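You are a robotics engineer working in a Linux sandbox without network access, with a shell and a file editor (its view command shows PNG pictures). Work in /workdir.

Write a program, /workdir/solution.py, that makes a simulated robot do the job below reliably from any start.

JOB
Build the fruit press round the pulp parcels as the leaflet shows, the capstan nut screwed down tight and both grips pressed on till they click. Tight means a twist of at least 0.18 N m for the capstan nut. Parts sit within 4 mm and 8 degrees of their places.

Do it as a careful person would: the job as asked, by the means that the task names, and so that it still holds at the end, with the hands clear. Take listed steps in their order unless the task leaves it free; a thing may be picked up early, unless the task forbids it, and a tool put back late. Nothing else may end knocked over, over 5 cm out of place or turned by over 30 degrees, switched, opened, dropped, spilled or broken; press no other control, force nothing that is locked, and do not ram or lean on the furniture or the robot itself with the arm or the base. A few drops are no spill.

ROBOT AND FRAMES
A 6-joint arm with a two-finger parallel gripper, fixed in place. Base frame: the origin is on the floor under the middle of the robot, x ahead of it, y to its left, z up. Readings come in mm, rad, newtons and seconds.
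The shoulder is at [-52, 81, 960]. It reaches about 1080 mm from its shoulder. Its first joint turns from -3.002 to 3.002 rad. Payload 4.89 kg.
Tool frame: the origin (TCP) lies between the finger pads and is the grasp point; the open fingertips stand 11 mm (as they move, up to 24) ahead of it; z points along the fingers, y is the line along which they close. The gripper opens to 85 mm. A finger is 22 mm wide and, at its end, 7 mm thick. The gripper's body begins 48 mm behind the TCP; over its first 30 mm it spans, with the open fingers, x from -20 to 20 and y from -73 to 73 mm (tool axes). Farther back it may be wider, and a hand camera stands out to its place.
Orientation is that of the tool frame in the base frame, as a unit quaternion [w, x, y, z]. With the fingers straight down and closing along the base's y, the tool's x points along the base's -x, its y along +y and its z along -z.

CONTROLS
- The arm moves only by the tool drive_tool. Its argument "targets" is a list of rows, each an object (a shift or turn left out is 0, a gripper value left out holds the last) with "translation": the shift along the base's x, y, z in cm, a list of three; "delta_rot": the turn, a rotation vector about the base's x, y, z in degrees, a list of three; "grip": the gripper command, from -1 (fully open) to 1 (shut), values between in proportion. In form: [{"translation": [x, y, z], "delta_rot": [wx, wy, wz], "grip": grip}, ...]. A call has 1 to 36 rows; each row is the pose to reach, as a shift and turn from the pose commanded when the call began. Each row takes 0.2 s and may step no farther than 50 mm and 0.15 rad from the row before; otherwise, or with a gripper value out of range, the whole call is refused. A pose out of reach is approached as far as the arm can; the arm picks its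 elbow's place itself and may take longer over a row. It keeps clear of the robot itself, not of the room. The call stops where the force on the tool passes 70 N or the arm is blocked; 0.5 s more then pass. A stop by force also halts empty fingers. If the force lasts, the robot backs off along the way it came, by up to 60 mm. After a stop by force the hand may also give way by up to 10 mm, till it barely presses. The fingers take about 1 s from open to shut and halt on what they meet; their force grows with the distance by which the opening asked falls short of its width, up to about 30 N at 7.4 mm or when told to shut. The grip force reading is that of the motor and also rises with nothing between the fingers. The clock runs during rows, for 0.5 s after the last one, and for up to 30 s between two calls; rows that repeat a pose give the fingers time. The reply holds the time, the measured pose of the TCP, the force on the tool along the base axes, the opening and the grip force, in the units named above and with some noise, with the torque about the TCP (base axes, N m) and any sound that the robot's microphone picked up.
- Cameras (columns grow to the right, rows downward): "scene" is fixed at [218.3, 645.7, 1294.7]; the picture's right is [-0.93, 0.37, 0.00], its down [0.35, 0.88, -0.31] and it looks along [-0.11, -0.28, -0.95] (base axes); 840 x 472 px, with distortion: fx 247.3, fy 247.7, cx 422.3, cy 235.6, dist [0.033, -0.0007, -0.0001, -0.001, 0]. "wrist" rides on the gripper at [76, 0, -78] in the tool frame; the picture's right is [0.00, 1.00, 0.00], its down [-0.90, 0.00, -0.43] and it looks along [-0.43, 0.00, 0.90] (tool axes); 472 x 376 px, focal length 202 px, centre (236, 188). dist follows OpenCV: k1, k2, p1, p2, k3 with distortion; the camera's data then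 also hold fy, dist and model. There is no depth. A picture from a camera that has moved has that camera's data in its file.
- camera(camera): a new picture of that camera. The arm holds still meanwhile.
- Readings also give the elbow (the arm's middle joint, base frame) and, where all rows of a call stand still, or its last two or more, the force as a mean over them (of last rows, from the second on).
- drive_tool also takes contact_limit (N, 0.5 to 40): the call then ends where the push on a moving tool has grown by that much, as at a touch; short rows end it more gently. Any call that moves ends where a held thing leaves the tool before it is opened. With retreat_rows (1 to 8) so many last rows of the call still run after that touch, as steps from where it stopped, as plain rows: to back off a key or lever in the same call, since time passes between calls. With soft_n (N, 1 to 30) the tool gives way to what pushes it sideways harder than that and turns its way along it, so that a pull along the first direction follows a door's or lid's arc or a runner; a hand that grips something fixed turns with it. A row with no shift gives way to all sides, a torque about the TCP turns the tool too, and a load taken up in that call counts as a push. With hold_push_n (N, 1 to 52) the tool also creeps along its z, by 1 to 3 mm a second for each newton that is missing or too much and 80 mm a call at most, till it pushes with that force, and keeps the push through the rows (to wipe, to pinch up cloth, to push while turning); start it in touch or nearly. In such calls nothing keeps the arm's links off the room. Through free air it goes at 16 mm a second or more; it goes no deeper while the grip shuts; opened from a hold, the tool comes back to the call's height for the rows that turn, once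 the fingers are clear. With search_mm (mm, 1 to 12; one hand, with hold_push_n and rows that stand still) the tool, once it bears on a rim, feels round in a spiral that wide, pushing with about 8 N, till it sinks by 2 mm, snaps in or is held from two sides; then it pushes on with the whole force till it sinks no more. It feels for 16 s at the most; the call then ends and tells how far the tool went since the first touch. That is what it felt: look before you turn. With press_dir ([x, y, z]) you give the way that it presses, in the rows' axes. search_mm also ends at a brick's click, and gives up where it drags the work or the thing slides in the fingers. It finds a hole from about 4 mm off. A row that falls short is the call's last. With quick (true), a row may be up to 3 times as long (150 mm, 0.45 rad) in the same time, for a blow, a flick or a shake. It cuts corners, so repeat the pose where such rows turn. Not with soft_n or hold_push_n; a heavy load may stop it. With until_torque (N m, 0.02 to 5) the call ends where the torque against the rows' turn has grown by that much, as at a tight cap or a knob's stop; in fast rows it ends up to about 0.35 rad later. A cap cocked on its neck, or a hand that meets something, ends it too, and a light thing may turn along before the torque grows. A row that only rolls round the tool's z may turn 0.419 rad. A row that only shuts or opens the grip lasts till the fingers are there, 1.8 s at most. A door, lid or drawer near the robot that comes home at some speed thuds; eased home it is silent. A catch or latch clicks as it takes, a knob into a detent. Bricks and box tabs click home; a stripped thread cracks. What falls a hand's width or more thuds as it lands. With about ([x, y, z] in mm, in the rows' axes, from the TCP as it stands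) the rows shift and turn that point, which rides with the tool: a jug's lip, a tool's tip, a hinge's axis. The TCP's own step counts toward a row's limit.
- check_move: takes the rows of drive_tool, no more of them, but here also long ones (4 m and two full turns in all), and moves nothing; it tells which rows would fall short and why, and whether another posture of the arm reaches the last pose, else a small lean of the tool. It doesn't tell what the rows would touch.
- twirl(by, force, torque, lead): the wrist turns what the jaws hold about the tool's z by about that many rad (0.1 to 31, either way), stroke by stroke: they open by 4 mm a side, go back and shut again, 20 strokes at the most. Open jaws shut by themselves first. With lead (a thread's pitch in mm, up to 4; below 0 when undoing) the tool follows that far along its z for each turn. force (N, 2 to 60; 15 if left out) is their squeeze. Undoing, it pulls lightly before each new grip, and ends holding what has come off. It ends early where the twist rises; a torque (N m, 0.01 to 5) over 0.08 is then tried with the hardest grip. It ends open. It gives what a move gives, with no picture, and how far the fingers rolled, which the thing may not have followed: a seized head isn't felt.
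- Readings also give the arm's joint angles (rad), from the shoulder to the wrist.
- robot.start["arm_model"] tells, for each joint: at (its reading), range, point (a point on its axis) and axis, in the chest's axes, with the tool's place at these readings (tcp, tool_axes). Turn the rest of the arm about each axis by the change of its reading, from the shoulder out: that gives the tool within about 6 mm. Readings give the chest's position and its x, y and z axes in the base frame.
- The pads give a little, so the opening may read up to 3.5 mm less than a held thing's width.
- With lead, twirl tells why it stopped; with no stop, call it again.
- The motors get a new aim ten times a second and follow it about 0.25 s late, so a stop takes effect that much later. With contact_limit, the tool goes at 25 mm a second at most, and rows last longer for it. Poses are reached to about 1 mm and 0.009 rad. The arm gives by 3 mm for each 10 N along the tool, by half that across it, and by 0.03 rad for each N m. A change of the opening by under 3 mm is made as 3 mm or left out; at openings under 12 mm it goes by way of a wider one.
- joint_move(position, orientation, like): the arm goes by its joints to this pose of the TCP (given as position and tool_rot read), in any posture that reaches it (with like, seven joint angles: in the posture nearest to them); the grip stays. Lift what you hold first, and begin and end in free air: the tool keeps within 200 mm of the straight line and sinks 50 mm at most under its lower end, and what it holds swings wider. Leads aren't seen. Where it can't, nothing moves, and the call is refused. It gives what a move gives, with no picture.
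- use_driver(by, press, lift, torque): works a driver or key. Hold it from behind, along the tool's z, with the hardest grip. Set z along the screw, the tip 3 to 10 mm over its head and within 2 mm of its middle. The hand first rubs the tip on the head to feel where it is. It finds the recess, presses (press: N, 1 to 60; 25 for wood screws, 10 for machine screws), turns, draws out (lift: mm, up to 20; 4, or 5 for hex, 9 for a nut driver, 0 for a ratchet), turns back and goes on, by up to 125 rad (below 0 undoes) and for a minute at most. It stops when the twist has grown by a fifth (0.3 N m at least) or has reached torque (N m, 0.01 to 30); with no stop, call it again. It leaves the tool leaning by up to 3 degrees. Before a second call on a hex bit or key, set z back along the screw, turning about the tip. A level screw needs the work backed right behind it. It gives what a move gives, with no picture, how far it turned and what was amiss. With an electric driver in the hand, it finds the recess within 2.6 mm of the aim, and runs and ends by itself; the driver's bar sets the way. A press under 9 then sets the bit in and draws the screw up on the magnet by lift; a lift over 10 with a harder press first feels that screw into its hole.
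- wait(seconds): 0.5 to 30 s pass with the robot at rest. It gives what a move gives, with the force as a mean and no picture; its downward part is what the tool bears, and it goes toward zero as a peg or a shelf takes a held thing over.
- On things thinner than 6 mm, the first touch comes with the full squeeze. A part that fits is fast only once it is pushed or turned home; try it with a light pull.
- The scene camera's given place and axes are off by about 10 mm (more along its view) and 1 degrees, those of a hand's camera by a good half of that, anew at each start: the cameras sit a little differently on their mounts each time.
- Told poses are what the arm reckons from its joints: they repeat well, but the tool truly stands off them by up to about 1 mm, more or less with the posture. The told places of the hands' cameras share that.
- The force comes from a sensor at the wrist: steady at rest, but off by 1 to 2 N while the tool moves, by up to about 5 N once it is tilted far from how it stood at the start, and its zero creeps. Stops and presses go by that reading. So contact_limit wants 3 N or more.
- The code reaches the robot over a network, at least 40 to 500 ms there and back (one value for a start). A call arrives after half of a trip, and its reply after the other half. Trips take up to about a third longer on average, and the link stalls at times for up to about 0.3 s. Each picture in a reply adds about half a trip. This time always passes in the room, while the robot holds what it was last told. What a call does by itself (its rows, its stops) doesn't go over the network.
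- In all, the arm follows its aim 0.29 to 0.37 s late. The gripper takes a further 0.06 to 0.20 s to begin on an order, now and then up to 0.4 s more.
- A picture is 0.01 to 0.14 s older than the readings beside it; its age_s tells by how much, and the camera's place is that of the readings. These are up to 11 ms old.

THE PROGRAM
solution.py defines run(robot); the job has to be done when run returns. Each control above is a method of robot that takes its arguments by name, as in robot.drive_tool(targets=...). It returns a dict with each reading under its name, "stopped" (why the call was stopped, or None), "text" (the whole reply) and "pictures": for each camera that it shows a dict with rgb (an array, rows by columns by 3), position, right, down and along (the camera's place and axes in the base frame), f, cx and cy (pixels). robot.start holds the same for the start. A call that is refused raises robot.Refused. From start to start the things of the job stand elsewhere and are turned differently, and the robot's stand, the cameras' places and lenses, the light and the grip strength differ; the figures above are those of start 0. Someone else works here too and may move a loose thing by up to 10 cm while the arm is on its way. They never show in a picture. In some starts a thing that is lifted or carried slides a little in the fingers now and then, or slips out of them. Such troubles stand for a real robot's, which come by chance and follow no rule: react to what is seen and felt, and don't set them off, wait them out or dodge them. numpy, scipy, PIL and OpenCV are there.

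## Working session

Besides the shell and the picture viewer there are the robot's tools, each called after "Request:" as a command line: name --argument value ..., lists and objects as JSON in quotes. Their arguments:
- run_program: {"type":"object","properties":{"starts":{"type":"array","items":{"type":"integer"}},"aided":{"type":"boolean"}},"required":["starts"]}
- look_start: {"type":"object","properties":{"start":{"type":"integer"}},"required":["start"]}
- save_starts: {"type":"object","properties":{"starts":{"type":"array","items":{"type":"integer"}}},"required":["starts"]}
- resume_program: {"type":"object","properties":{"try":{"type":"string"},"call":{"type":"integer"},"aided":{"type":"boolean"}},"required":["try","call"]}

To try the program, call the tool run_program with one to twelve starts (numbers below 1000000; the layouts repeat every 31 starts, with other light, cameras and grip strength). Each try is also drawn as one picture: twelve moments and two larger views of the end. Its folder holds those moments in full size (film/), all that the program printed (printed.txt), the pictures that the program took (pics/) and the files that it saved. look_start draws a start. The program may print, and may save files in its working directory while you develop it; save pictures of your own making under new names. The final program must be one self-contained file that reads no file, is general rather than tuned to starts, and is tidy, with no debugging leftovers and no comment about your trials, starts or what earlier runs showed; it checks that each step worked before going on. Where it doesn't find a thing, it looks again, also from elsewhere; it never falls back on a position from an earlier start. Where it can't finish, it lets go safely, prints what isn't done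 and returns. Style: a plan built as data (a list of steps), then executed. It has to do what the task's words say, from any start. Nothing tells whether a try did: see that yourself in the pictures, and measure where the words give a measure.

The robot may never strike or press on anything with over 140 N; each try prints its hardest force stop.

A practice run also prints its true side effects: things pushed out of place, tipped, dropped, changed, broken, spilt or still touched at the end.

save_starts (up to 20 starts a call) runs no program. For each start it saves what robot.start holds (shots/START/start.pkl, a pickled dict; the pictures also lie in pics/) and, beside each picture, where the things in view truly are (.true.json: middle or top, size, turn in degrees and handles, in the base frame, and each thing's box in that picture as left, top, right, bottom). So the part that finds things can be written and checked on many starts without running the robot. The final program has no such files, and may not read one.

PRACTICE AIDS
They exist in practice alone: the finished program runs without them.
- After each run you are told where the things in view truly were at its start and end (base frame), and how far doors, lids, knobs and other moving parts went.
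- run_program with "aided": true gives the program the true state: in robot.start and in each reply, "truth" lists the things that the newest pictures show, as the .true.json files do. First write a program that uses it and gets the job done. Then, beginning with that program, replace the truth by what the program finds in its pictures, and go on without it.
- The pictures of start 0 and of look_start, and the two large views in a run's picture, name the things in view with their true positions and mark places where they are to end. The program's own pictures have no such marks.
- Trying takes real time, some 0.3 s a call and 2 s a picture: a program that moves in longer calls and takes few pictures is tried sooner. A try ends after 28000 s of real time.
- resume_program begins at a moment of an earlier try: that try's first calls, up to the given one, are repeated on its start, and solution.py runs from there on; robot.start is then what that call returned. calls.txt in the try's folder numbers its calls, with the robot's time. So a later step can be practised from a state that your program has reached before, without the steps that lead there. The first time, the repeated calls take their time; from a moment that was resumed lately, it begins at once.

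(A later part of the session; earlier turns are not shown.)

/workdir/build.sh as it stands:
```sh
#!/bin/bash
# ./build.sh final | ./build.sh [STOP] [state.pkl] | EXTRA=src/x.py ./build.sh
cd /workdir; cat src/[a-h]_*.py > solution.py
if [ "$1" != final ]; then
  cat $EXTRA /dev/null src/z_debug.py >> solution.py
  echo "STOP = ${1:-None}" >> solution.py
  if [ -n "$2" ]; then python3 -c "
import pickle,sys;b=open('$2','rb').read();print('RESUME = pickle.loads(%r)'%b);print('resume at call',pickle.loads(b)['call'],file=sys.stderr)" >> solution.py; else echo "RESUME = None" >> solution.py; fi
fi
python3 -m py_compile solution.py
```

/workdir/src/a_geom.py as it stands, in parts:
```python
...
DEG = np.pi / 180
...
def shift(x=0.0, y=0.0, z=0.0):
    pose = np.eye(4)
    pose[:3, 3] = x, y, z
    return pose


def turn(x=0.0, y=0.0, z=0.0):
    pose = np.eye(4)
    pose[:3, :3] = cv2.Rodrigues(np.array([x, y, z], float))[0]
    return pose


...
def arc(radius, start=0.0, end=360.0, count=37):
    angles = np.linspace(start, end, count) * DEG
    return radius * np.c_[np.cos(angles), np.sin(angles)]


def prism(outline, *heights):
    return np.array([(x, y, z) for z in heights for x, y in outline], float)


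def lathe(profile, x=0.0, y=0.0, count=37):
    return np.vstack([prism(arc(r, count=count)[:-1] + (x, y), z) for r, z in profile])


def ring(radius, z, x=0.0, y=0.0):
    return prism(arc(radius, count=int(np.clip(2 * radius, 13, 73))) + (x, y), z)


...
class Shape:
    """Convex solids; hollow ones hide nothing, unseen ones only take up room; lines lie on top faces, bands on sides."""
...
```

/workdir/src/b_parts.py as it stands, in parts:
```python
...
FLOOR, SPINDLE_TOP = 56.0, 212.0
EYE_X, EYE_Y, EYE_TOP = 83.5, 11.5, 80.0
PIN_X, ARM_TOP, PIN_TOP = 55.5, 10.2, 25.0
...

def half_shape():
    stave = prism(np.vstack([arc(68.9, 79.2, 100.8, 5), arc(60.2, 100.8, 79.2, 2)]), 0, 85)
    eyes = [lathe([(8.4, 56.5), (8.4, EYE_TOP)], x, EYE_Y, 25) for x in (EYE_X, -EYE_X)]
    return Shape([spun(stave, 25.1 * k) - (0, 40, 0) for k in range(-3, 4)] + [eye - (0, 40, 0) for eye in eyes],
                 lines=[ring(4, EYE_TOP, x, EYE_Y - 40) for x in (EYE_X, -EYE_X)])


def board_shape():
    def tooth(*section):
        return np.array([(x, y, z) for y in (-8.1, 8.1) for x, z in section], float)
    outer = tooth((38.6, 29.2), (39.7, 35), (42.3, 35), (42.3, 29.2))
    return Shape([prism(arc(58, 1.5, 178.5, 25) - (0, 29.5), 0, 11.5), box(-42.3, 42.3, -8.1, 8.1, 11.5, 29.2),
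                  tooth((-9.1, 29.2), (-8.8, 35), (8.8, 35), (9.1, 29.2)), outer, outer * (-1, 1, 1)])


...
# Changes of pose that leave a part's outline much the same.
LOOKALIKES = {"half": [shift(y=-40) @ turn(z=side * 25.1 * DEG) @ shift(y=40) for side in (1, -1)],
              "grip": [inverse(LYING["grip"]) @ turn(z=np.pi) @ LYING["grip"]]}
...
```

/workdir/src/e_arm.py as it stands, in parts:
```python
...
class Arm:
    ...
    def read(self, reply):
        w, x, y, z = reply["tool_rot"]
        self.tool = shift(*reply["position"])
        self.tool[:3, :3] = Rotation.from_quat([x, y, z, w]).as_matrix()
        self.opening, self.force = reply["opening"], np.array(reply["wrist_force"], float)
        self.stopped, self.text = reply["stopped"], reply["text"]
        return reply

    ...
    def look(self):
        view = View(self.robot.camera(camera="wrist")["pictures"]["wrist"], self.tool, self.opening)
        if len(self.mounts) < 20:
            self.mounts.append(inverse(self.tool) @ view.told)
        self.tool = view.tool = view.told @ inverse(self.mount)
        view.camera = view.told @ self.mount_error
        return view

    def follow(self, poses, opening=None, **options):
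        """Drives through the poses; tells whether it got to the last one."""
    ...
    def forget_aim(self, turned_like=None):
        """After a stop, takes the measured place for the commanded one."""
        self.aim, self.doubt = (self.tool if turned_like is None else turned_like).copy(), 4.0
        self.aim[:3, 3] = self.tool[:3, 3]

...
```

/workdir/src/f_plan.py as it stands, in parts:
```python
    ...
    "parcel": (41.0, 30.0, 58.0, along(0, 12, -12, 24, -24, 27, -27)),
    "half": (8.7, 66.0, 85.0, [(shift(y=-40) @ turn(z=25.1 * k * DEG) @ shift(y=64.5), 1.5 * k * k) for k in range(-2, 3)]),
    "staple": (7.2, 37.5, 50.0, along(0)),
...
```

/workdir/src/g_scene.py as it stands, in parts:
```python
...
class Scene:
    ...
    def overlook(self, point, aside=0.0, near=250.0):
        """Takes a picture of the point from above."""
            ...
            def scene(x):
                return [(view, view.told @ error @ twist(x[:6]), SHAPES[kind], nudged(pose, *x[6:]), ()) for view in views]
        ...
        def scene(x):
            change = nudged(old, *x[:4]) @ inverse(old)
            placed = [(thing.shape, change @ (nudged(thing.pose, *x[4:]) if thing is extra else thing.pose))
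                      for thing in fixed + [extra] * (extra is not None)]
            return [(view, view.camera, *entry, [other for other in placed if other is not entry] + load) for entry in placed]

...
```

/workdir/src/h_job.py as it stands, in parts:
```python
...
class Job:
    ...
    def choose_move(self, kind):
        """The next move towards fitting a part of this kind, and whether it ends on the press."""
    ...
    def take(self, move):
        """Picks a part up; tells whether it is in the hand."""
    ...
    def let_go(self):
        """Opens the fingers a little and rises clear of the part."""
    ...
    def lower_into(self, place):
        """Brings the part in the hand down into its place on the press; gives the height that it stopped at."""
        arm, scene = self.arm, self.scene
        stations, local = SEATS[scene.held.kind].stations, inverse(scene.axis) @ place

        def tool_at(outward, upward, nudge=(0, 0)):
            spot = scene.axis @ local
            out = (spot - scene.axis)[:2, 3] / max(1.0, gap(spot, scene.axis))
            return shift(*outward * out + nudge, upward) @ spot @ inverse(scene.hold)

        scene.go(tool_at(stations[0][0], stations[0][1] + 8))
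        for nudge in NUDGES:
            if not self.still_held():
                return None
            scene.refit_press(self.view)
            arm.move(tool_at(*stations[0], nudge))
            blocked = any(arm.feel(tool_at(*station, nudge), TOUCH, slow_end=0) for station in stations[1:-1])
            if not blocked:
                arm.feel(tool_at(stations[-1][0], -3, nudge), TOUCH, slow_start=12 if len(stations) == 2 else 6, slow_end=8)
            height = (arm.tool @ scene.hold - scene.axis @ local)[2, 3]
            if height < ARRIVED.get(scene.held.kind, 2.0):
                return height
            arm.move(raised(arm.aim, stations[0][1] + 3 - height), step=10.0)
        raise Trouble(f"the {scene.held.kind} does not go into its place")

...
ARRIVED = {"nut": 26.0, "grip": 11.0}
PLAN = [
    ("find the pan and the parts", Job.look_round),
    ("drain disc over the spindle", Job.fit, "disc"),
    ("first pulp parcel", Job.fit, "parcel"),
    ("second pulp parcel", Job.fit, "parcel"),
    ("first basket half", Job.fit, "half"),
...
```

View /workdir/start0/pics/000_scene.png

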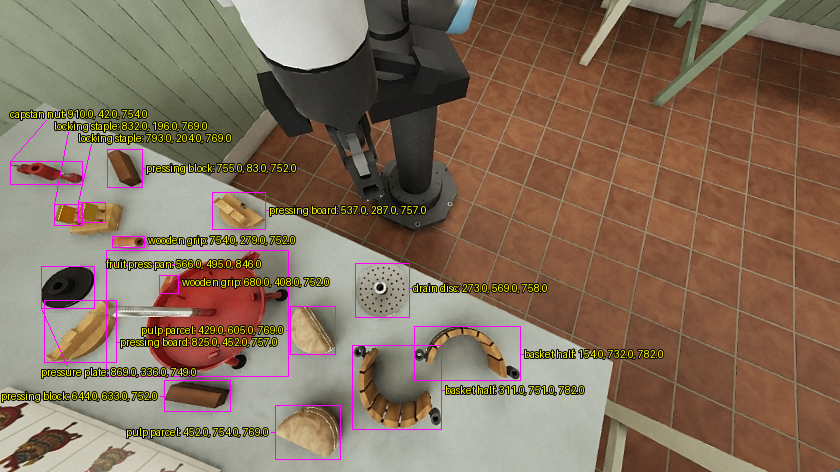

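```bash
cd /workdir && ls runs && ./lg 017 | grep -v ' {} \| wait\|take -> True' | head -70; cat v/env.py v/show.py lg; cat shots/1/pics/*scene*.true.json | head -c 5000
```

```text
002_start1
004_start9
005_start9
006_start9
007_start9
008_start9
009_start16
010_start16
011_start1
011_start11
011_start3
011_start4
012_start1
013_start0
014_start0
015_start1
016_start1
017_start1
/workdir/runs/017_start1
[92 0s] ===== 4 first basket half real 1 cpu 1
[92 0s] move half True cost 3.6 tilt 38 cam low op 24 at [557. 484. 783.] r 694 cpu 0.8
[94 174s] recheck half True [0.6 0.1 -0.4] [0. 0. 0.1] ag 0.72 at [557. 484. 783.]
[96 178s] {cl: 6.0} z 837.5 F [-0.3, -0.9, 0.1] T [0.13, -0.08, 0.0] op 23.9 0.1 
[99 181s] held half True [0. -1. 0.6] [-1.5 0. -1.2] ag 0.66 n 651 op 10.5 Fz -1.9
[101 187s] held half True [0.2 -0.1 -0.3] [-0.1 0. 0.1] ag 0.67 n 653 op 10.5 Fz -1.4
[101 187s] press [-0.2 -0.8 -0.6 -0.] ag 0.71 n 629 None
[103 192s] {cl: 6.0} z 907.0 F [-0.3, -0.8, -1.4] T [0.08, -0.11, 0.0] op 10.5 25.5 
[104 196s] {cl: 6.0} z 892.7 F [-0.3, -0.5, 0.2] T [0.1, -0.18, 0.0] op 10.5 26.0 stopped in row 12: 
[104 196s] lower_into -> -0.10486036010536282
[109 203s] press [-0.1 0.4 -0.1 -0. -1.2 0.7 -0.5 -0.] ag 0.71 n 2054 ('half', '[0.4 39.9 56.1] [0. 0. 0.3]')
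[110 205s] ===== 5 second basket half real 34 cpu 2
[110 205s] move half True cost 6.4 tilt 38 cam low op 24 at [744. 601. 784.] r 911 cpu 0.1
[112 209s] recheck half True [2.3 -0.4 -0.5] [0. 0. -0.1] ag 0.68 at [745. 599. 783.]
[114 213s] {cl: 6.0} z 837.7 F [-0.8, -0.9, 0.4] T [0.1, -0.15, -0.04] op 23.9 0.1 
[117 216s] held half True [0.6 -0.7 -0.1] [-1.7 -0. -2.] ag 0.59 n 682 op 10.5 Fz -1.8
[120 228s] held half True [1.7 -0.8 -1.9] [-0.2 0.2 0.2] ag 0.62 n 692 op 10.5 Fz -2.0
[120 228s] press [1.1 1.3 -0.4 0.3] ag 0.69 n 1361 None
[122 233s] {cl: 6.0} z 905.9 F [-0.3, 0.2, -1.5] T [0.04, 0.03, 0.06] op 10.5 25.8 
[123 236s] {cl: 6.0} z 898.6 F [-0.9, 2.3, -0.9] T [0.15, 0.11, -0.02] op 10.5 25.5 stopped in row 9: 
[125 238s] held half True [0.1 -0.1 -0.5] [-0.8 -1.7 1.2] ag 0.64 n 702 op 10.5 Fz -2.4
[125 238s] press [0.2 -0.2 0. -0.3] ag 0.70 n 1325 None
[127 244s] {cl: 6.0} z 906.4 F [-0.1, 0.4, -1.2] T [0.03, 0.03, 0.06] op 10.5 25.5 
[128 246s] {cl: 6.0} z 897.7 F [0.4, 1.3, -1.0] T [0.06, -0.01, 0.1] op 10.5 25.9 stopped in row 9: 
[130 249s] held half True [0.1 -0.1 -0.3] [-1.2 0.2 0.4] ag 0.59 n 686 op 10.5 Fz -2.0
[130 249s] press [-0.1 0.1 -0.2 -0.] ag 0.71 n 1383 None
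[132 254s] {cl: 6.0} z 904.9 F [-0.3, 0.0, -1.4] T [0.07, 0.03, 0.04] op 10.5 25.5 
[133 256s] {cl: 6.0} z 896.8 F [-0.1, 0.9, -0.1] T [0.0, 0.0, 0.12] op 10.5 26.0 stopped in row 9: 
[135 259s] held half True [-0.2 0.1 0.5] [-0.5 0.2 0.1] ag 0.59 n 684 op 10.5 Fz -1.7
[135 259s] press [0. 0.1 -0. -0.] ag 0.72 n 1408 None
[137 264s] {cl: 6.0} z 904.9 F [-0.4, 0.2, -1.4] T [0.05, 0.01, 0.07] op 10.5 26.1 
[138 267s] {cl: 6.0} z 895.5 F [-0.3, 0.0, -1.1] T [0.01, 0.03, 0.04] op 10.5 25.9 stopped in row 10: 
[140 270s] held half True [-0.2 -0. 0.] [-0.6 1.2 -0.1] ag 0.58 n 673 op 10.5 Fz -1.8
[140 270s] press [-0.1 -0.3 0.1 -0.] ag 0.72 n 1406 None
[142 275s] {cl: 6.0} z 904.6 F [-0.5, 0.3, -1.4] T [0.03, 0.0, 0.09] op 10.5 25.3 
[143 277s] {cl: 6.0} z 898.3 F [-0.1, 0.8, 0.2] T [-0.08, -0.01, 0.1] op 10.5 25.6 stopped in row 8: 
[145 280s] held half True [0.1 -0.1 0.1] [0. -1.6 0.4] ag 0.58 n 686 op 10.5 Fz -2.2
[145 280s] press [-0. 0.4 -0. 0.] ag 0.71 n 1428 None
[147 285s] {cl: 6.0} z 905.8 F [-0.5, 0.7, -1.3] T [0.0, 0.0, 0.1] op 10.5 25.6 
[148 287s] {cl: 6.0} z 898.8 F [-0.1, 0.5, 1.0] T [-0.07, 0.03, 0.04] op 10.5 26.1 stopped in row 8: 
[150 290s] held half True [0.3 -0.1 -0.4] [0.4 -1.7 0.3] ag 0.56 n 698 op 10.5 Fz -1.9
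[150 290s] press [0.1 -0.2 0.1 -0.] ag 0.70 n 1460 None
[152 295s] {cl: 6.0} z 906.0 F [-0.2, 0.7, -1.7] T [-0.03, 0.04, 0.07] op 10.5 25.5 
[153 297s] {cl: 6.0} z 899.4 F [-0.5, 0.7, 0.3] T [-0.02, -0.03, 0.08] op 10.5 25.9 stopped in row 8: 
[155 300s] held half True [-0. -0. -0.3] [0.5 -1.6 0.2] ag 0.60 n 698 op 10.5 Fz -1.9
[155 300s] press [-0.1 0. 0.1 0.] ag 0.71 n 1496 None
[157 305s] {cl: 6.0} z 905.8 F [-0.2, 0.9, -1.5] T [-0.05, 0.04, 0.07] op 10.5 25.9 
[158 307s] {cl: 6.0} z 900.9 F [-0.7, 0.0, -1.7] T [0.05, -0.02, 0.06] op 10.5 25.5 stopped in row 7: 
[160 309s] held half True [0. 0.1 -0.2] [0.5 -1.1 -0.1] ag 0.64 n 703 op 10.5 Fz -1.6
[160 309s] press [0.1 0.2 -0.1 -0.] ag 0.70 n 1511 None
[162 315s] {cl: 6.0} z 905.4 F [-0.2, 0.4, -1.7] T [0.0, 0.04, 0.06] op 10.5 25.6 
[163 317s] {cl: 6.0} z 897.9 F [-0.2, 0.6, 0.2] T [0.01, -0.03, 0.06] op 10.5 26.0 stopped in row 8: 
[165 320s] held half True [0.1 0. -0.1] [0. 0.1 -0.1] ag 0.64 n 704 op 10.5 Fz -1.9
[165 320s] press [0.1 -0.3 0.1 0.] ag 0.72 n 1572 None
[167 325s] {cl: 6.0} z 906.1 F [-0.6, 0.4, -1.8] T [0.01, 0.02, 0.07] op 10.5 26.0 
[168 327s] {cl: 6.0} z 897.0 F [-0.3, 0.3, -1.7] T [0.01, 0.04, 0.06] op 10.5 26.2 stopped in row 9: 
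[170 330s] held half True [-0.1 -0. 0.1] [-0.4 1.3 0.] ag 0.60 n 698 op 10.5 Fz -1.9
[170 330s] press [-0.2 -0.2 -0.1 -0.] ag 0.71 n 1569 None
[172 335s] {cl: 6.0} z 905.4 F [-0.3, 0.4, -1.5] T [0.0, 0.02, 0.06] op 10.5 25.3 
[173 338s] {cl: 6.0} z 898.8 F [-0.3, 1.4, 0.6] T [-0.1, -0.03, 0.12] op 10.5 25.7 stopped in row 8: 
[175 340s] held half True [-0.2 -0. 0.1] [0.3 -1.6 0.3] ag 0.62 n 716 op 10.5 Fz -1.9
[175 340s] press [0. 0.1 -0. 0.] ag 0.70 n 1590 None
[177 345s] {cl: 6.0} z 906.0 F [-0.5, 0.4, -1.6] T [0.0, 0.0, 0.07] op 10.5 25.7 
[178 348s] {cl: 6.0} z 899.7 F [-0.4, 1.0, 0.4] T [-0.16, 0.02, 0.08] op 10.5 25.9 stopped in row 8: 
[180 350s] held half True [0.2 -0.1 -0.1] [0.2 -1.3 0.1] ag 0.66 n 717 op 10.5 Fz -2.0
[180 350s] press [0.2 0.1 -0. 0.] ag 0.70 n 1656 None
[182 355s] {cl: 6.0} z 906.2 F [-0.4, 0.5, -1.6] T [0.01, 0.02, 0.07] op 10.5 25.7 
[183 357s] {cl: 6.0} z 900.7 F [-0.4, 0.6, -1.7] T [-0.03, 0.02, 0.07] op 10.5 25.8 stopped in row 7: 
[185 360s] held half True [-0.7 0.2 0.7] [0.9 -1.5 0.2] ag 0.58 n 706 op 10.5 Fz -1.8
import glob,pickle,sys,time,u
for f in sorted(glob.glob('/workdir/src/[a-h]_*.py')): exec(compile(open(f).read(),f,'exec'))
KIND={'fruit press pan':'pan','drain disc':'disc','pulp parcel':'parcel','basket half':'half','locking staple':'staple','pressing board':'board','pressing block':'block','pressure plate':'plate','capstan nut':'nut','wooden grip':'grip','staple block':'holder'}
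def true_pose(t):
    k=KIND.get(t['name']);x,y,z=t['centre'];T=shift(x,y,740)@turn(z=t['yaw']*DEG)
    if k=='pan': T=T@shift(0,15)
    if k=='half': T=T@shift(0,4)
    if k in('block','holder','staple'): T=T@turn(z=np.pi/2)
    if k=='staple': T=raised(T,4)
    if k=='grip': T=T@turn(z=-np.pi/2)@shift(0,21,9.3)@turn(x=85.5*DEG)
    return k,T
def load(f):
    d=pickle.load(open(f,'rb'));return [(t,View(P,T,o)) for t,P,T,o in d['views']],[true_pose(t) for t in d['truth'] if t['name'] in KIND]
def overlay(v,things,c=None,w=472,h=376,s=1):
    c=np.array([236,188]) if c is None else c
    im=u.crop(dict(rgb=v.rgb),c,w,h,s)
    for S,T in things:
        S=SHAPES[S] if isinstance(S,str) else S
        for q in v.project(apply(T,S.points[v.visible(S,T,[(SHAPES[a] if isinstance(a,str) else a,b) for a,b in things if b is not T])])):
            q=(q-[c[0]-w/2,c[1]-h/2])*s+(s-1)/2
            if 0<=q[0]<im.shape[1]-1 and 0<=q[1]<im.shape[0]-1: im[int(round(q[1])),int(round(q[0]))]=(0,255,0)
    return im
np.set_printoptions(suppress=True,linewidth=170)
import json,os
def rundir(tag): return sorted(glob.glob('/workdir/runs/*'+tag+'*'))[-1]
def loadrun(tag,calls=None,state=1):
    d=rundir(tag);st=pickle.load(open(f'{d}/state/%02d.pkl'%state,'rb')) if os.path.exists(f'{d}/state/%02d.pkl'%state) else None
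    meta=pickle.load(open(d+'/views.pkl','rb')) if os.path.exists(d+'/views.pkl') else {};V={}
    fs=sorted(glob.glob(d+'/pics/*_wrist.json'),key=lambda f:int(os.path.basename(f).split('_')[0]))
    for f,n in zip(fs[::-1],sorted(meta)[::-1]):
        if calls is not None and n not in calls: continue
        P=json.load(open(f));P['rgb']=cv2.imread(f[:-4]+'png')[...,::-1];v=View(P,np.eye(4),meta.get(n,{}).get('opening',85))
        if st: v.tool=v.told@inverse(st['mounts'][0]);v.camera=v.told@st['err']
        if n in meta: v.tool=meta[n]['tool'];v.meta=meta[n]
        V[n]=v
    return dict(sorted(V.items())),st

def ov(v,S,T,c=None,w=200,h=160,s=3,others=(),gamma=.7):
    S=SHAPES[S] if isinstance(S,str) else S
    if c is None: q=v.project(apply(T,S.points[v.visible(S,T,others)]));c=(q.min(0)+q.max(0))/2
    im=(255*(u.crop(dict(rgb=v.rgb),c,w,h,s)/255)**gamma).astype('u1')
    for q in v.project(apply(T,S.points[v.visible(S,T,others)])):
        q=(q-[c[0]-w/2,c[1]-h/2])*s+(s-1)/2;cv2.circle(im,tuple(np.round(q).astype(int)),1,(0,255,0),-1)
    return im
def metas(tag): return pickle.load(open(rundir(tag)+'/views.pkl','rb'))
import sys,glob,cv2,u
d=sorted(glob.glob('/workdir/runs/*'+sys.argv[1]+'*'))[-1]
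fs=[f for a in sys.argv[2:] for f in sorted(glob.glob(d+'/dbg/'+a+'*'))]
n=len(fs);sc=1 if n==1 else .8 if n<=2 else .55 if n<=6 else .4
print([f.split('/')[-1] for f in fs])
u.sheet([cv2.resize(cv2.imread(f),None,fx=sc,fy=sc,interpolation=cv2.INTER_AREA) for f in fs],min(n,2 if n<=2 else 3 if n<=6 else 4))
#!/bin/bash
d=$(ls -d /workdir/runs/*${1}* | tail -1); echo $d; sed -n "${2:-1},${3:-\$}p" $d/log.txt | sed -E "s/drive_tool//; s/'contact_limit'/cl/; s/the force on the tool changed.*//; s/mean force.*//; s/ +/ /g; s/\[ /[/g; s/ \]/]/g" | cut -c1-${W:-250}
{"time_s": 0.0, "things": [{"name": "fruit press pan", "centre": [763.0, 103.0, 846.0], "size": [196.0, 226.0, 212.0], "yaw": -96.0, "tilt": 0, "foot_top_z": [740.0, 952.0], "box": [447, 119, 532, 218]}, {"name": "drain disc", "centre": [618.0, 305.0, 758.0], "size": [117.0, 111.0, 36.0], "yaw": -95.0, "tilt": 0, "foot_top_z": [740.0, 776.0], "box": [382, 161, 422, 185]}, {"name": "pulp parcel", "centre": [752.0, 285.0, 769.0], "size": [102.0, 42.0, 58.0], "yaw": -102.0, "tilt": 0, "foot_top_z": [740.0, 798.0], "box": [433, 143, 453, 174]}, {"name": "basket half", "centre": [557.0, 485.0, 782.0], "size": [183.0, 66.0, 85.0], "yaw": -100.0, "tilt": 0, "foot_top_z": [740.0, 825.0], "box": [340, 118, 370, 165]}, {"name": "locking staple", "centre": [555.0, -313.0, 769.0], "size": [8.0, 36.0, 50.0], "yaw": -94.0, "tilt": 0, "foot_top_z": [744.0, 794.0], "box": [533, 330, 555, 351]}, {"name": "pressing board", "centre": [551.0, -74.0, 757.0], "size": [115.0, 56.0, 35.0], "yaw": -100.0, "tilt": 0, "foot_top_z": [740.0, 775.0], "box": [435, 240, 472, 288]}, {"name": "pressing block", "centre": [654.0, -319.0, 752.0], "size": [24.0, 92.0, 24.0], "yaw": 9.0, "tilt": 0, "foot_top_z": [740.0, 764.0], "box": [555, 304, 613, 352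]}, {"name": "pulp parcel", "centre": [861.0, 372.0, 769.0], "size": [102.0, 42.0, 58.0], "yaw": -63.0, "tilt": 0, "foot_top_z": [740.0, 798.0], "box": [442, 126, 472, 151]}, {"name": "basket half", "centre": [744.0, 602.0, 782.0], "size": [183.0, 66.0, 85.0], "yaw": -57.0, "tilt": 0, "foot_top_z": [740.0, 825.0], "box": [367, 99, 414, 134]}, {"name": "locking staple", "centre": [553.0, -352.0, 769.0], "size": [8.0, 36.0, 50.0], "yaw": -94.0, "tilt": 0, "foot_top_z": [744.0, 794.0], "box": [549, 350, 574, 372]}, {"name": "pressing board", "centre": [675.0, -143.0, 757.0], "size": [115.0, 56.0, 35.0], "yaw": 100.0, "tilt": 0, "foot_top_z": [740.0, 775.0], "box": [504, 241, 554, 278]}, {"name": "pressing block", "centre": [775.0, -92.0, 752.0], "size": [24.0, 92.0, 24.0], "yaw": 157.0, "tilt": 0, "foot_top_z": [740.0, 764.0], "box": [528, 216, 555, 249]}, {"name": "pressure plate", "centre": [876.0, -249.0, 749.0], "size": [84.0, 80.0, 18.0], "yaw": 13.0, "tilt": 0, "foot_top_z": [740.0, 758.0], "box": [605, 248, 648, 278]}, {"name": "capstan nut", "centre": [811.0, -396.0, 754.0], "size": [132.0, 29.0, 28.0], "yaw": -154.0, "tilt": 0, "foot_top_z": [740.0, 768.0], "box": [663, 296, 692, 354]}, {"name": "wooden grip", "centre": [615.0, -468.0, 752.0], "size": [24.0, 24.0, 42.0], "yaw": 85.0, "tilt": 86, "foot_top_z": [738.0, 765.0], "box": [629, 398, 664, 433]}, {"name": "wooden grip", "centre": [542.0, 145.0, 752.0], "size": [24.0, 24.0, 42.0], "yaw": 114.0, "tilt": 86, "foot_top_z": [738.0, 765.0], "box": [397, 202, 414, 215]}]}
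```

```bash
cd /workdir && python3 - <<'E'
import re
p='src/b_parts.py';s=open(p).read()
a=s.index('def half_shape');b=s.index('def board_shape')
s=s[:a]+'''def half_shape():
    def stave(k):
        start, end = 90 + STAVE * k - 10.75 - 1.6 * (k == -3), 90 + STAVE * k + 10.75 + 1.6 * (k == 3)
        return prism(np.vstack([arc(69.3, start, end, 5), arc(60.6, end, start, 2)]) - (0, 40), 0, 84.8)
    eyes = [lathe([(8.5, 56.1), (8.5, EYE_TOP)], x, EYE_Y - 40, 25) for x in (EYE_X, -EYE_X)]
    return Shape([stave(k) for k in range(-3, 4)] + eyes,
                 lines=[ring(5.7, EYE_TOP, x, EYE_Y - 40) for x in (EYE_X, -EYE_X)],
                 bands=[prism(arc(71.05, 2.55, 177.45, 29) - (0, 40), z) for z in (14.65, 28.4, 61.85, 74.65)])


'''+s[b:]
s=s.replace('EYE_X, EYE_Y, EYE_TOP = 83.5, 11.5, 80.0','EYE_X, EYE_Y, EYE_TOP, STAVE = 83.7, 11.6, 80.0, 25.0').replace('side * 25.1 * DEG','side * STAVE * DEG')
open(p,'w').write(s)
p='src/f_plan.py';s=open(p).read()
s=s.replace('"half": (8.7, 66.0, 85.0, [(shift(y=-40) @ turn(z=25.1 * k * DEG) @ shift(y=64.5)','"half": (10.0, 66.0, 85.0, [(shift(y=-40) @ turn(z=STAVE * k * DEG) @ shift(y=64.3)')
open(p,'w').write(s)
p='src/h_job.py';s=open(p).read()
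s=s.replace('''            if height < ARRIVED.get(scene.held.kind, 2.0):
                return height
''','''            if ARRIVED.get(scene.held.kind, 2.0) < height < 12:
                arm.follow([arm.aim] * 2, hold_push_n=12, search_mm=3, press_dir=[0, 0, -1])
                height = (arm.tool @ scene.hold - scene.axis @ local)[2, 3]
            if height < ARRIVED.get(scene.held.kind, 2.0):
                return height
''')
open(p,'w').write(s)
E
./build.sh 13 runs/017_start1/state/05.pkl
```

```text
resume at call 110
```

Request:
resume_program --try "017_start1" --call 110 --aided true

```text
start 1: the program ran to its end; ended at 482 s after 144 calls; force stops 0; side effects: none; picture: runs/018_start1/film.png
truly, at the start (base frame, mm): fruit press pan middle [763.0, 103.0, 846.0], turned -96.0 degrees; drain disc middle [618.0, 305.0, 758.0], turned -95.0 degrees; pulp parcel middle [752.0, 285.0, 769.0], turned -102.0 degrees; basket half middle [557.0, 485.0, 782.0], turned -100.0 degrees; locking staple middle [555.0, -313.0, 769.0], turned -94.0 degrees; pressing board middle [551.0, -74.0, 757.0], turned -100.0 degrees; pressing block middle [654.0, -319.0, 752.0], turned 9.0 degrees; pulp parcel middle [861.0, 372.0, 769.0], turned -63.0 degrees; basket half middle [744.0, 602.0, 782.0], turned -57.0 degrees; locking staple middle [553.0, -352.0, 769.0], turned -94.0 degrees; pressing board middle [675.0, -143.0, 757.0], turned 100.0 degrees; pressing block middle [775.0, -92.0, 752.0], turned 157.0 degrees; pressure plate middle [876.0, -249.0, 749.0], turned 13.0 degrees; capstan nut middle [811.0, -396.0, 754.0], turned -154.0 degrees; wooden grip middle [615.0, -468.0, 752.0], turned 85.0 degrees; wooden grip middle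 [542.0, 145.0, 752.0], turned 114.0 degrees
truly, at the end (base frame, mm): fruit press pan middle [763.0, 103.0, 846.0], turned -96.0 degrees; basket half middle [813.0, 97.0, 837.0], turned -96.0 degrees; locking staple middle [769.0, 18.0, 872.0], turned -96.0 degrees; pressing board middle [748.0, 104.0, 874.0], turned 84.0 degrees; pressing block middle [774.0, 77.0, 899.0], turned 83.0 degrees; basket half middle [741.0, 105.0, 837.0], turned 84.0 degrees; locking staple middle [787.0, 184.0, 872.0], turned -96.0 degrees; pressing board middle [808.0, 97.0, 874.0], turned -97.0 degrees; pressing block middle [780.0, 125.0, 899.0], turned 83.0 degrees; pressure plate middle [778.0, 102.0, 920.0], turned 30.0 degrees; capstan nut middle [811.0, -396.0, 754.0], turned -154.0 degrees; wooden grip middle [615.0, -468.0, 752.0], turned 85.0 degrees; wooden grip middle [542.0, 145.0, 752.0], turned 114.0 degrees; leaflet middle [1055.0, 171.0, 873.0], turned -87.0 degrees
The press is built.
```

```bash
cd /workdir && ./lg 018 | grep -v ' {} \| wait\|take -> True' | cut -c1-220
```

```text
/workdir/runs/018_start1
[111 0s] ===== 5 second basket half real 1 cpu 1
[111 0s] move half True cost 6.4 tilt 38 cam low op 25 at [745. 602. 784.] r 912 cpu 0.5
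[113 210s] recheck half True [0.5 -0.3 -0.9] [0. 0. 0.1] ag 0.80 at [745. 601. 783.]
[115 213s] {cl: 6.0} z 837.4 F [-0.7, -0.8, 0.3] T [0.08, -0.13, -0.05] op 25.1 0.1 
[118 216s] held half True [0.5 -0.2 -0.3] [-0.5 0.3 -0.3] ag 0.76 n 788 op 9.9 Fz -1.9
[121 228s] held half True [0. -0. 0.1] [0.3 0.1 0.2] ag 0.74 n 785 op 9.9 Fz -1.7
[121 228s] press [1. 0.8 -0.9 -0.] ag 0.74 n 1431 None
[123 234s] {cl: 6.0} z 905.4 F [-0.1, 0.3, -1.8] T [-0.02, 0.07, 0.05] op 9.9 25.9 
[124 237s] {cl: 6.0} z 892.6 F [-1.1, -0.6, 0.9] T [-0.04, 0.01, 0.07] op 9.9 25.5 stopped in row 12: 
[124 237s] lower_into -> 0.9902745706202722
[129 245s] press [-0.3 -0.7 0.4 -0. -0. -0.1 -0.5 0.1] ag 0.78 n 2803 ('half', '[-0. -41.3 56.4] [-0. -0. -180.]')
[130 247s] ===== 6 first locking staple real 43 cpu 2
[130 247s] move staple True cost 2.6 tilt 0 cam low op 22 at [555. -313. 769.] r 586 cpu 0.2
[132 250s] recheck staple True [-0.4 0.5 -0.1] [0. 0. 1.6] ag 0.57 at [555. -312. 769.]
[134 254s] {cl: 6.0} z 805.1 F [0.3, 0.0, 0.2] T [0.01, 0.06, 0.01] op 22.9 0.0 
[137 257s] held staple True [-0.1 -0.3 -0.4] [0.5 -0.9 -0.1] ag 0.69 n 118 op 8.1 Fz -0.9
[139 261s] held staple True [-0.2 -0.2 0.2] [-0.2 -0.6 -0.3] ag 0.71 n 118 op 8.1 Fz -1.0
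[139 261s] press [-0.5 0.6 0.3 -0.] ag 0.75 n 2737 None
[141 267s] {cl: 6.0} z 908.7 F [0.2, -0.3, 0.7] T [0.05, 0.02, 0.02] op 8.1 25.8 stopped in row 19: 
[141 267s] lower_into -> 0.8288258847815086
[146 272s] press [0.3 -0.1 -0.4 0.1 -0.2 0.8 -0. 2.1] ag 0.74 n 2916 ('staple', '[83.5 -0.2 106.7] [0. 0. 92.]')
[147 273s] ===== 7 second locking staple real 72 cpu 3
[147 273s] move staple True cost 2.6 tilt 0 cam low op 22 at [553. -353. 769.] r 606 cpu 0.1
[149 277s] recheck staple True [-0.1 0.5 -0.1] [0. 0. 0.6] ag 0.64 at [552. -352. 769.]
[151 280s] {cl: 6.0} z 805.9 F [0.3, -0.3, 0.0] T [0.06, 0.09, 0.02] op 21.7 0.0 
[154 283s] held staple True [-0.2 -0.3 0.6] [0.6 1.4 -0.1] ag 0.76 n 120 op 8.1 Fz -0.6
[156 290s] held staple True [0.7 0. -0.3] [0.2 -1.5 0.1] ag 0.80 n 120 op 8.1 Fz -0.2
[156 290s] press [-0.3 -1.2 -0. -0.1] ag 0.74 n 2853 None
[158 296s] {cl: 6.0} z 909.1 F [0.0, 0.3, 0.8] T [0.0, -0.01, 0.02] op 8.1 25.9 stopped in row 20: 
[158 296s] lower_into -> 1.1010645271568364
[163 301s] press [0.7 0.1 -0.3 -0.2 -0.6 0.8 -0.1 -0.6] ag 0.71 n 3157 ('staple', '[-84.1 -0.2 107.] [0. 0. 89.3]')
[164 302s] ===== 8 first pressing board real 102 cpu 4
[164 302s] move board True cost 9.2 tilt 38 cam low op 31 at [675. -143. 758.] r 632 cpu 2.6
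[166 310s] recheck board True [-0.3 0.4 -0.6] [0. 0. -0.] ag 0.76 at [675. -144. 758.]
[168 314s] {cl: 6.0} z 780.4 F [0.7, 0.8, -0.1] T [-0.12, 0.17, -0.07] op 31.3 0.0 
[171 317s] held board True [0.3 -0.2 0.1] [0.5 0.2 -0.4] ag 0.83 n 260 op 16.1 Fz -1.0
[174 327s] held board True [0.1 -0.1 -0.2] [-0.6 -0.1 0.2] ag 0.80 n 261 op 16.1 Fz -0.2
[174 327s] press [-0.8 0.1 0.2 -0.1] ag 0.72 n 1877 None
[176 330s] {cl: 6.0} z 925.3 F [-0.3, -0.4, -0.1] T [0.04, -0.07, -0.01] op 16.1 26.0 
[177 333s] {cl: 6.0} z 897.1 F [-0.4, -0.5, 0.5] T [0.09, -0.08, 0.01] op 16.1 25.3 stopped in row 15: 
[177 333s] lower_into -> 0.7576563185648411
[182 340s] press [0.2 0.3 -0.1 0.1 -0.2 -0.2 0.2 -0.2] ag 0.70 n 3166 ('board', '[0.6 29.5 117.5] [0. 0. -0.1]')
[183 342s] ===== 9 second pressing board real 144 cpu 7
[183 342s] move board True cost 9.3 tilt 38 cam low op 31 at [550. -74. 758.] r 496 cpu 0.8
[185 348s] recheck board True [-0.3 0.2 -0.7] [0. 0. -0.1] ag 0.78 at [551. -74. 757.]
[187 352s] {cl: 6.0} z 780.2 F [-0.1, 0.8, -0.2] T [-0.11, 0.07, 0.02] op 31.6 0.0 
[190 355s] held board True [-0.3 -0.4 0.1] [-0.1 0.6 0.3] ag 0.85 n 260 op 16.1 Fz -1.0
[193 365s] held board True [0.1 0.1 -0.1] [0.1 -0.2 -0.2] ag 0.82 n 260 op 16.1 Fz -0.8
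[193 365s] press [0.5 -0.6 0.8 0.1] ag 0.64 n 2010 None
[195 367s] {cl: 6.0} z 926.1 F [-0.5, -0.5, -0.9] T [0.1, -0.09, -0.01] op 16.1 25.6 
[196 371s] {cl: 6.0} z 897.1 F [-0.5, -0.1, 0.2] T [0.02, -0.06, -0.01] op 16.1 25.9 stopped in row 15: 
[196 371s] lower_into -> 0.42457197911210187
[201 378s] press [0.2 0.6 -0.3 -0.1 0.2 -0.6 0. 0.3] ag 0.79 n 3367 ('board', '[0.1 -29.3 116.8] [-0. -0. -179.6]')
[202 380s] ===== 10 first pressing block real 182 cpu 9
[202 380s] move block True cost 5.1 tilt 14 cam low op 39 at [653. -319. 753.] r 673 cpu 0.9
[204 385s] recheck block True [0.5 0. -0.4] [0. 0. -0.2] ag 0.87 at [653. -318. 752.]
[206 388s] {cl: 6.0} z 774.6 F [0.4, 0.3, 0.5] T [-0.04, 0.12, 0.01] op 39.1 0.2 
[209 391s] held block True [-1.8 -0.3 1.1] [-0. -0.1 -0.1] ag 0.94 n 115 op 23.9 Fz -0.4
[211 396s] held block True [0.3 0. -1.3] [-0.2 0.7 0.1] ag 0.84 n 115 op 23.9 Fz -0.2
[211 396s] press [-0.4 0.3 0.3 -0.] ag 0.73 n 2856 None
[213 402s] {cl: 6.0} z 921.7 F [0.5, -0.1, 0.5] T [-0.02, 0.12, -0.01] op 23.9 25.8 stopped in row 18: 
[213 402s] lower_into -> 1.2029883931204495
[218 408s] press [-0.3 -0.1 -0.3 0. -0.6 0.7 -0. -0.] ag 0.72 n 3346 ('block', '[23.8 -0.2 146.4] [0. 0. 89.7]')
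[219 409s] ===== 11 second pressing block real 211 cpu 11
[219 409s] move block True cost 5.3 tilt 14 cam low op 39 at [774. -93. 753.] r 720 cpu 0.3
[221 412s] recheck block True [0.4 -0.3 -0.4] [0. 0. -0.2] ag 0.90 at [775. -93. 753.]
[223 416s] {cl: 6.0} z 775.4 F [-0.3, -0.1, 0.2] T [0.02, -0.03, 0.0] op 39.1 0.1 
[226 419s] held block True [-1.4 -0.3 1.7] [0.1 -0.1 -0.2] ag 0.85 n 114 op 23.9 Fz -0.6
[228 424s] held block True [0.2 -0.2 -0.9] [0. 0.6 -0.2] ag 0.86 n 114 op 23.9 Fz -0.3
[228 424s] press [0.3 -0.3 0.2 -0.2] ag 0.73 n 2729 None
[230 430s] {cl: 6.0} z 922.6 F [0.3, 0.6, 0.6] T [-0.03, 0.09, -0.01] op 23.9 25.7 stopped in row 18: 
[230 430s] lower_into -> 1.1895107102736802
[235 435s] press [0. 0.3 -0.4 0.2 -0.5 0.5 -0. -0.2] ag 0.69 n 3326 ('block', '[-24.6 -0.7 146.4] [0. 0. 89.8]')
[236 436s] ===== 12 pressure plate real 241 cpu 12
[236 436s] move plate True cost 0.6 tilt 0 cam low op 47 at [876. -249. 750.] r 853 cpu 0.1
[238 440s] recheck plate True [-0.2 -0.4 -0.4] [0. 0. -0.2] ag 0.89 at [875. -250. 750.]
[240 443s] {cl: 6.0} z 771.8 F [0.0, 0.3, 0.0] T [-0.03, 0.01, 0.03] op 47.1 0.0 
[243 446s] held plate True [0.1 -0.3 -0.1] [0.1 -0. 0.] ag 0.79 n 327 op 31.3 Fz -3.2
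[245 451s] held plate True [0.1 -0. -0.2] [0.2 0.1 -0.] ag 0.86 n 327 op 31.3 Fz -2.9
[245 451s] press [-0.4 -0.2 0.1 -0.1] ag 0.67 n 2570 None
[247 457s] {cl: 6.0} z 942.9 F [0.1, 0.3, -2.1] T [-0.05, 0.01, 0.02] op 31.3 25.6 stopped in row 21: 
[248 475s] {'hold_push_n': 12, 'search_mm': 3, 'press_dir': [0, 0, -1]} z 940.7 F [1.3, -0.5, 5.6] T [-0.06, 0.07, 0.04] op 30.4 26.0 
[248 475s] lower_into -> 0.2266301160786952
[253 480s] press [0.4 -0. -0.1 -0. 0.7 0.2 0.4 0.1] ag 0.67 n 3176 ('plate', '[-0.8 0.4 170.9] [0. 0. 89.7]')
[254 482s] end real 364 cpu 13
```

View /workdir/runs/018_start1/film.png

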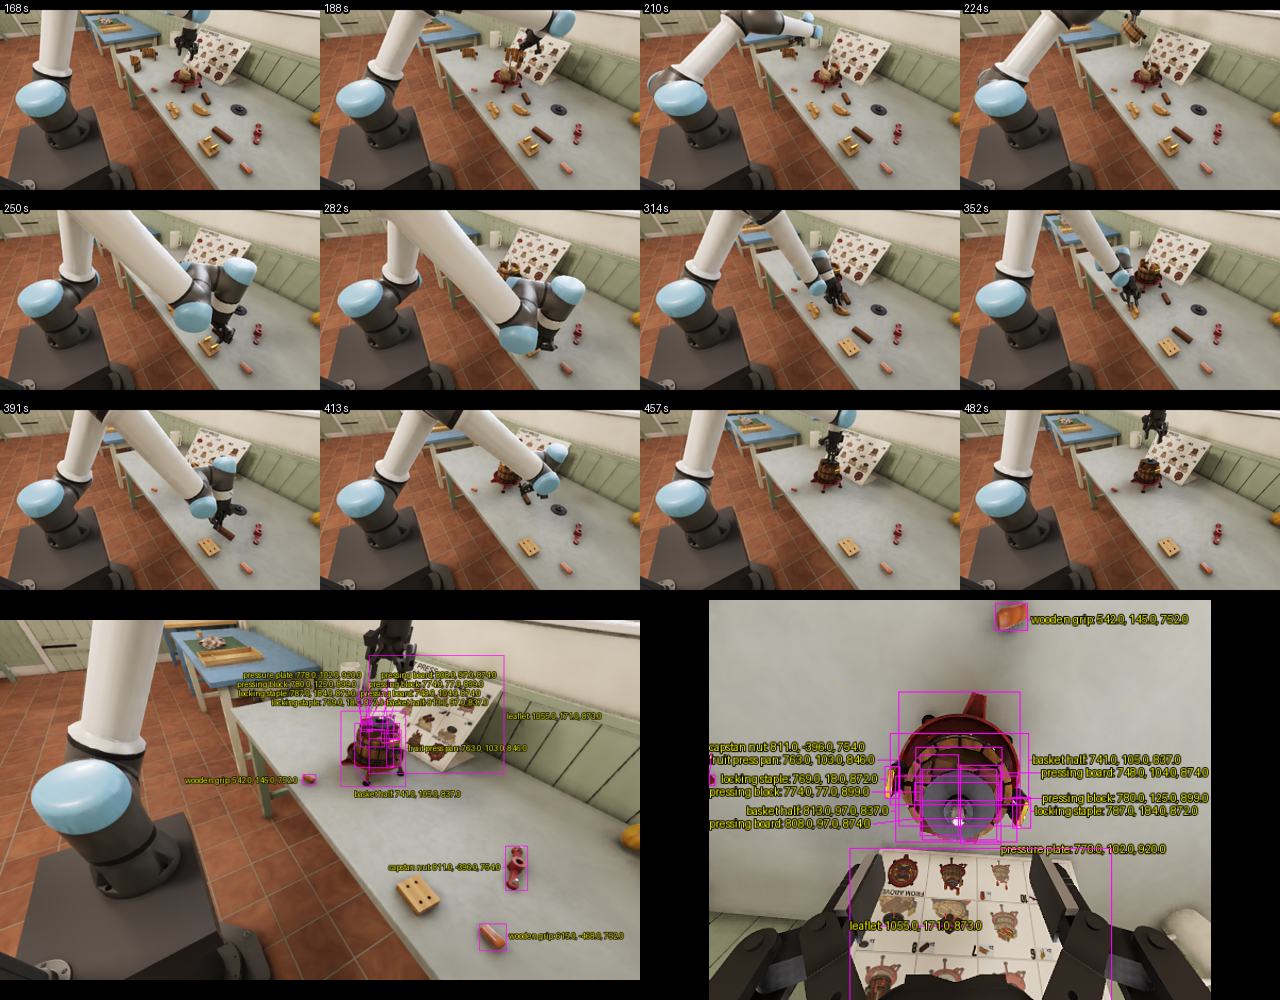

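```bash
cd /workdir && cat > src/x5.py <<'E'


def nut_test(job):
    arm, scene = job.arm, job.scene
    move, final = job.choose_move("nut")
    assert job.take(move)
    print(job.lower_into(move.target))
    for i in range(4):
        r = arm.read(arm.robot.twirl(by=31, lead=3, torque=0.3))
        print(r["text"])
        arm.forget_aim()
        arm.look()
        if "twist" in r["text"] or "tight" in r["text"]: break
    thing = job.let_go()
    scene.loose.remove(thing)
    for a in (0, 1.2):
        scene.overlook(thing.middle, a, near=200)
PLAN.append(("nut", nut_test))
E
EXTRA=src/x5.py ./build.sh 14 runs/018_start1/state/13.pkl
```

```text
resume at call 254
```

Request:
resume_program --try "018_start1" --call 254 --aided true

```text
start 1: the program ran to its end; ended at 669 s after 26 calls; force stops 0; side effects: none; picture: runs/019_start1/film.png
truly, at the start (base frame, mm): fruit press pan middle [763.0, 103.0, 846.0], turned -96.0 degrees; drain disc middle [618.0, 305.0, 758.0], turned -95.0 degrees; pulp parcel middle [752.0, 285.0, 769.0], turned -102.0 degrees; basket half middle [557.0, 485.0, 782.0], turned -100.0 degrees; locking staple middle [555.0, -313.0, 769.0], turned -94.0 degrees; pressing board middle [551.0, -74.0, 757.0], turned -100.0 degrees; pressing block middle [654.0, -319.0, 752.0], turned 9.0 degrees; pulp parcel middle [861.0, 372.0, 769.0], turned -63.0 degrees; basket half middle [744.0, 602.0, 782.0], turned -57.0 degrees; locking staple middle [553.0, -352.0, 769.0], turned -94.0 degrees; pressing board middle [675.0, -143.0, 757.0], turned 100.0 degrees; pressing block middle [775.0, -92.0, 752.0], turned 157.0 degrees; pressure plate middle [876.0, -249.0, 749.0], turned 13.0 degrees; capstan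 nut middle [811.0, -396.0, 754.0], turned -154.0 degrees; wooden grip middle [615.0, -468.0, 752.0], turned 85.0 degrees; wooden grip middle [542.0, 145.0, 752.0], turned 114.0 degrees
truly, at the end (base frame, mm): fruit press pan middle [763.0, 103.0, 846.0], turned -96.0 degrees; drain disc middle [778.0, 100.0, 813.0], turned -116.0 degrees; basket half middle [813.0, 97.0, 837.0], turned -96.0 degrees; locking staple middle [769.0, 18.0, 872.0], turned -96.0 degrees; pressing board middle [748.0, 104.0, 874.0], turned 84.0 degrees; pressing block middle [774.0, 77.0, 899.0], turned 83.0 degrees; basket half middle [741.0, 105.0, 837.0], turned 84.0 degrees; locking staple middle [787.0, 184.0, 872.0], turned -96.0 degrees; pressing board middle [808.0, 97.0, 874.0], turned -97.0 degrees; pressing block middle [780.0, 125.0, 899.0], turned 83.0 degrees; pressure plate middle [778.0, 102.0, 920.0], turned 30.0 degrees; capstan nut middle [778.0, 101.0, 943.0], turned -136.0 degrees; wooden grip middle [615.0, -468.0, 752.0], turned 85.0 degrees; wooden grip middle [542.0, 145.0, 752.0], turned 114.0 degrees; leaflet middle [1055.0, 171.0, 873.0], turned -87.0 degrees
13.391515082173896
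clock: 568.0
position: [777.8, 101.1, 972.5]
tool_rot: [0.0, 0.978, 0.208, 0.004]
wrist_force: [-0.1, 0.4, -0.1]
mean force: [-0.09, 0.31, -0.25]
ft_torque: [-0.05, 0.01, 0.01]
opening: 44.3
grasp_force: 0.0
joint angles: [-0.047, 0.576, 0.0, 1.258, 1.845, 1.569, 2.676]
elbow: [292.0, -3.9, 1316.3]
chest position: [0.1, -0.1, 960.0]
chest axes: [[1.0, 0.0, 0.0], [0.0, 1.0, 0.0], [0.0, 0.0, 1.0]]
fingers rolled: 19.897
strokes: 7
clock: 629.9
position: [777.7, 101.2, 968.9]
tool_rot: [0.006, 0.979, 0.204, 0.007]
wrist_force: [0.2, 0.2, 0.1]
mean force: [0.05, 0.21, 0.06]
ft_torque: [-0.02, 0.03, 0.02]
opening: 44.3
grasp_force: 0.0
joint angles: [-0.044, 0.578, 0.0, 1.271, 1.862, 1.578, 2.688]
elbow: [291.8, -2.9, 1315.9]
chest position: [0.1, -0.1, 960.0]
chest axes: [[1.0, 0.0, 0.0], [0.0, 1.0, 0.0], [0.0, 0.0, 1.0]]
fingers rolled: 15.708
strokes: 6
clock: 656.7
position: [777.5, 100.8, 968.0]
tool_rot: [0.006, 0.777, 0.629, 0.001]
wrist_force: [0.0, 0.0, 0.1]
mean force: [0.12, 0.08, -0.03]
ft_torque: [0.0, 0.01, 0.02]
opening: 44.3
grasp_force: 0.1
joint angles: [-0.044, 0.581, 0.0, 1.265, 1.854, 1.58, 1.737]
elbow: [292.9, -3.1, 1314.9]
chest position: [0.1, -0.1, 960.0]
chest axes: [[1.0, 0.0, 0.0], [0.0, 1.0, 0.0], [0.0, 0.0, 1.0]]
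fingers rolled: 2.635
strokes: 3
stopped: the twist at the wrist rose to the torque asked for
The press is built.
```

```bash
cd /workdir && ./lg 019 | grep -v ' {} \| wait\|take -> True' | cut -c1-260; cat runs/019_start1/calls.txt | tail -28 | cut -c1-200; ls runs/019_start1 runs/019_start1/pics
```

```text
/workdir/runs/019_start1
[255 0s] ===== 13 nut real 0 cpu 1
[255 0s] move nut True cost 0.3 tilt 0 cam low op 44 at [811. -396. 755.] r 849 cpu 0.4
[257 486s] recheck nut True [-1. -0.4 -0.1] [0. 0. 0.] ag 0.79 at [810. -396. 755.]
[259 489s] {cl: 6.0} z 777.0 F [-0.2, 0.0, 0.0] T [0.0, -0.01, 0.01] op 44.0 0.1 
[262 493s] held nut True [-0.4 -0.3 -0.3] [-0. -0.2 -0.2] ag 0.73 n 426 op 28.5 Fz -2.0
[264 499s] held nut True [0.3 -0. -0.3] [0.1 0.4 -0.] ag 0.75 n 425 op 28.5 Fz -1.8
[264 499s] press [-0.2 -0. 0.2 0.2] ag 0.58 n 2540 None
[266 503s] {cl: 6.0} z 976.8 F [0.3, 0.1, -2.0] T [-0.07, -0.08, 0.04] op 28.5 25.5 stopped in row 11: 
[266 503s] lower_into -> 13.391515082173896
[267 568s] twirl {'by': 31, 'lead': 3, 'torque': 0.3} z 972.5 F [-0.1, 0.4, -0.1] T [-0.05, 0.01, 0.01] op 44.3 0.0 
[269 630s] twirl {'by': 31, 'lead': 3, 'torque': 0.3} z 968.9 F [0.2, 0.2, 0.1] T [-0.02, 0.03, 0.02] op 44.3 0.0 
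[271 657s] twirl {'by': 31, 'lead': 3, 'torque': 0.3} z 968.0 F [0.0, 0.0, 0.1] T [0.0, 0.01, 0.02] op 44.3 0.1 
[280 669s] end real 352 cpu 2
253 480.1 s camera
254 481.5 s wait
255 481.6 s camera
256 485.7 s drive_tool
257 485.8 s camera
258 487.4 s drive_tool
259 489.4 s drive_tool
260 491.2 s drive_tool
261 492.9 s drive_tool
262 493.0 s camera
263 498.8 s drive_tool
264 498.9 s camera
265 500.1 s drive_tool
266 502.9 s drive_tool
267 568.0 s twirl
268 568.1 s camera
269 629.9 s twirl
270 629.9 s camera
271 656.7 s twirl
272 656.7 s camera
273 657.9 s drive_tool
274 659.5 s drive_tool
275 660.4 s drive_tool
276 664.5 s drive_tool
277 664.5 s camera
278 667.7 s drive_tool
279 667.7 s camera
280 668.9 s wait
runs/019_start1:
calls.txt
dbg
film
film.png
log.txt
pics
printed.txt
solution.py
state
views.pkl

runs/019_start1/pics:
301_wrist.json
301_wrist.png
303_wrist.json
303_wrist.png
308_wrist.json
308_wrist.png
310_wrist.json
310_wrist.png
315_wrist.json
315_wrist.png
318_wrist.json
318_wrist.png
320_wrist.json
320_wrist.png
326_wrist.json
326_wrist.png
328_wrist.json
328_wrist.png
```

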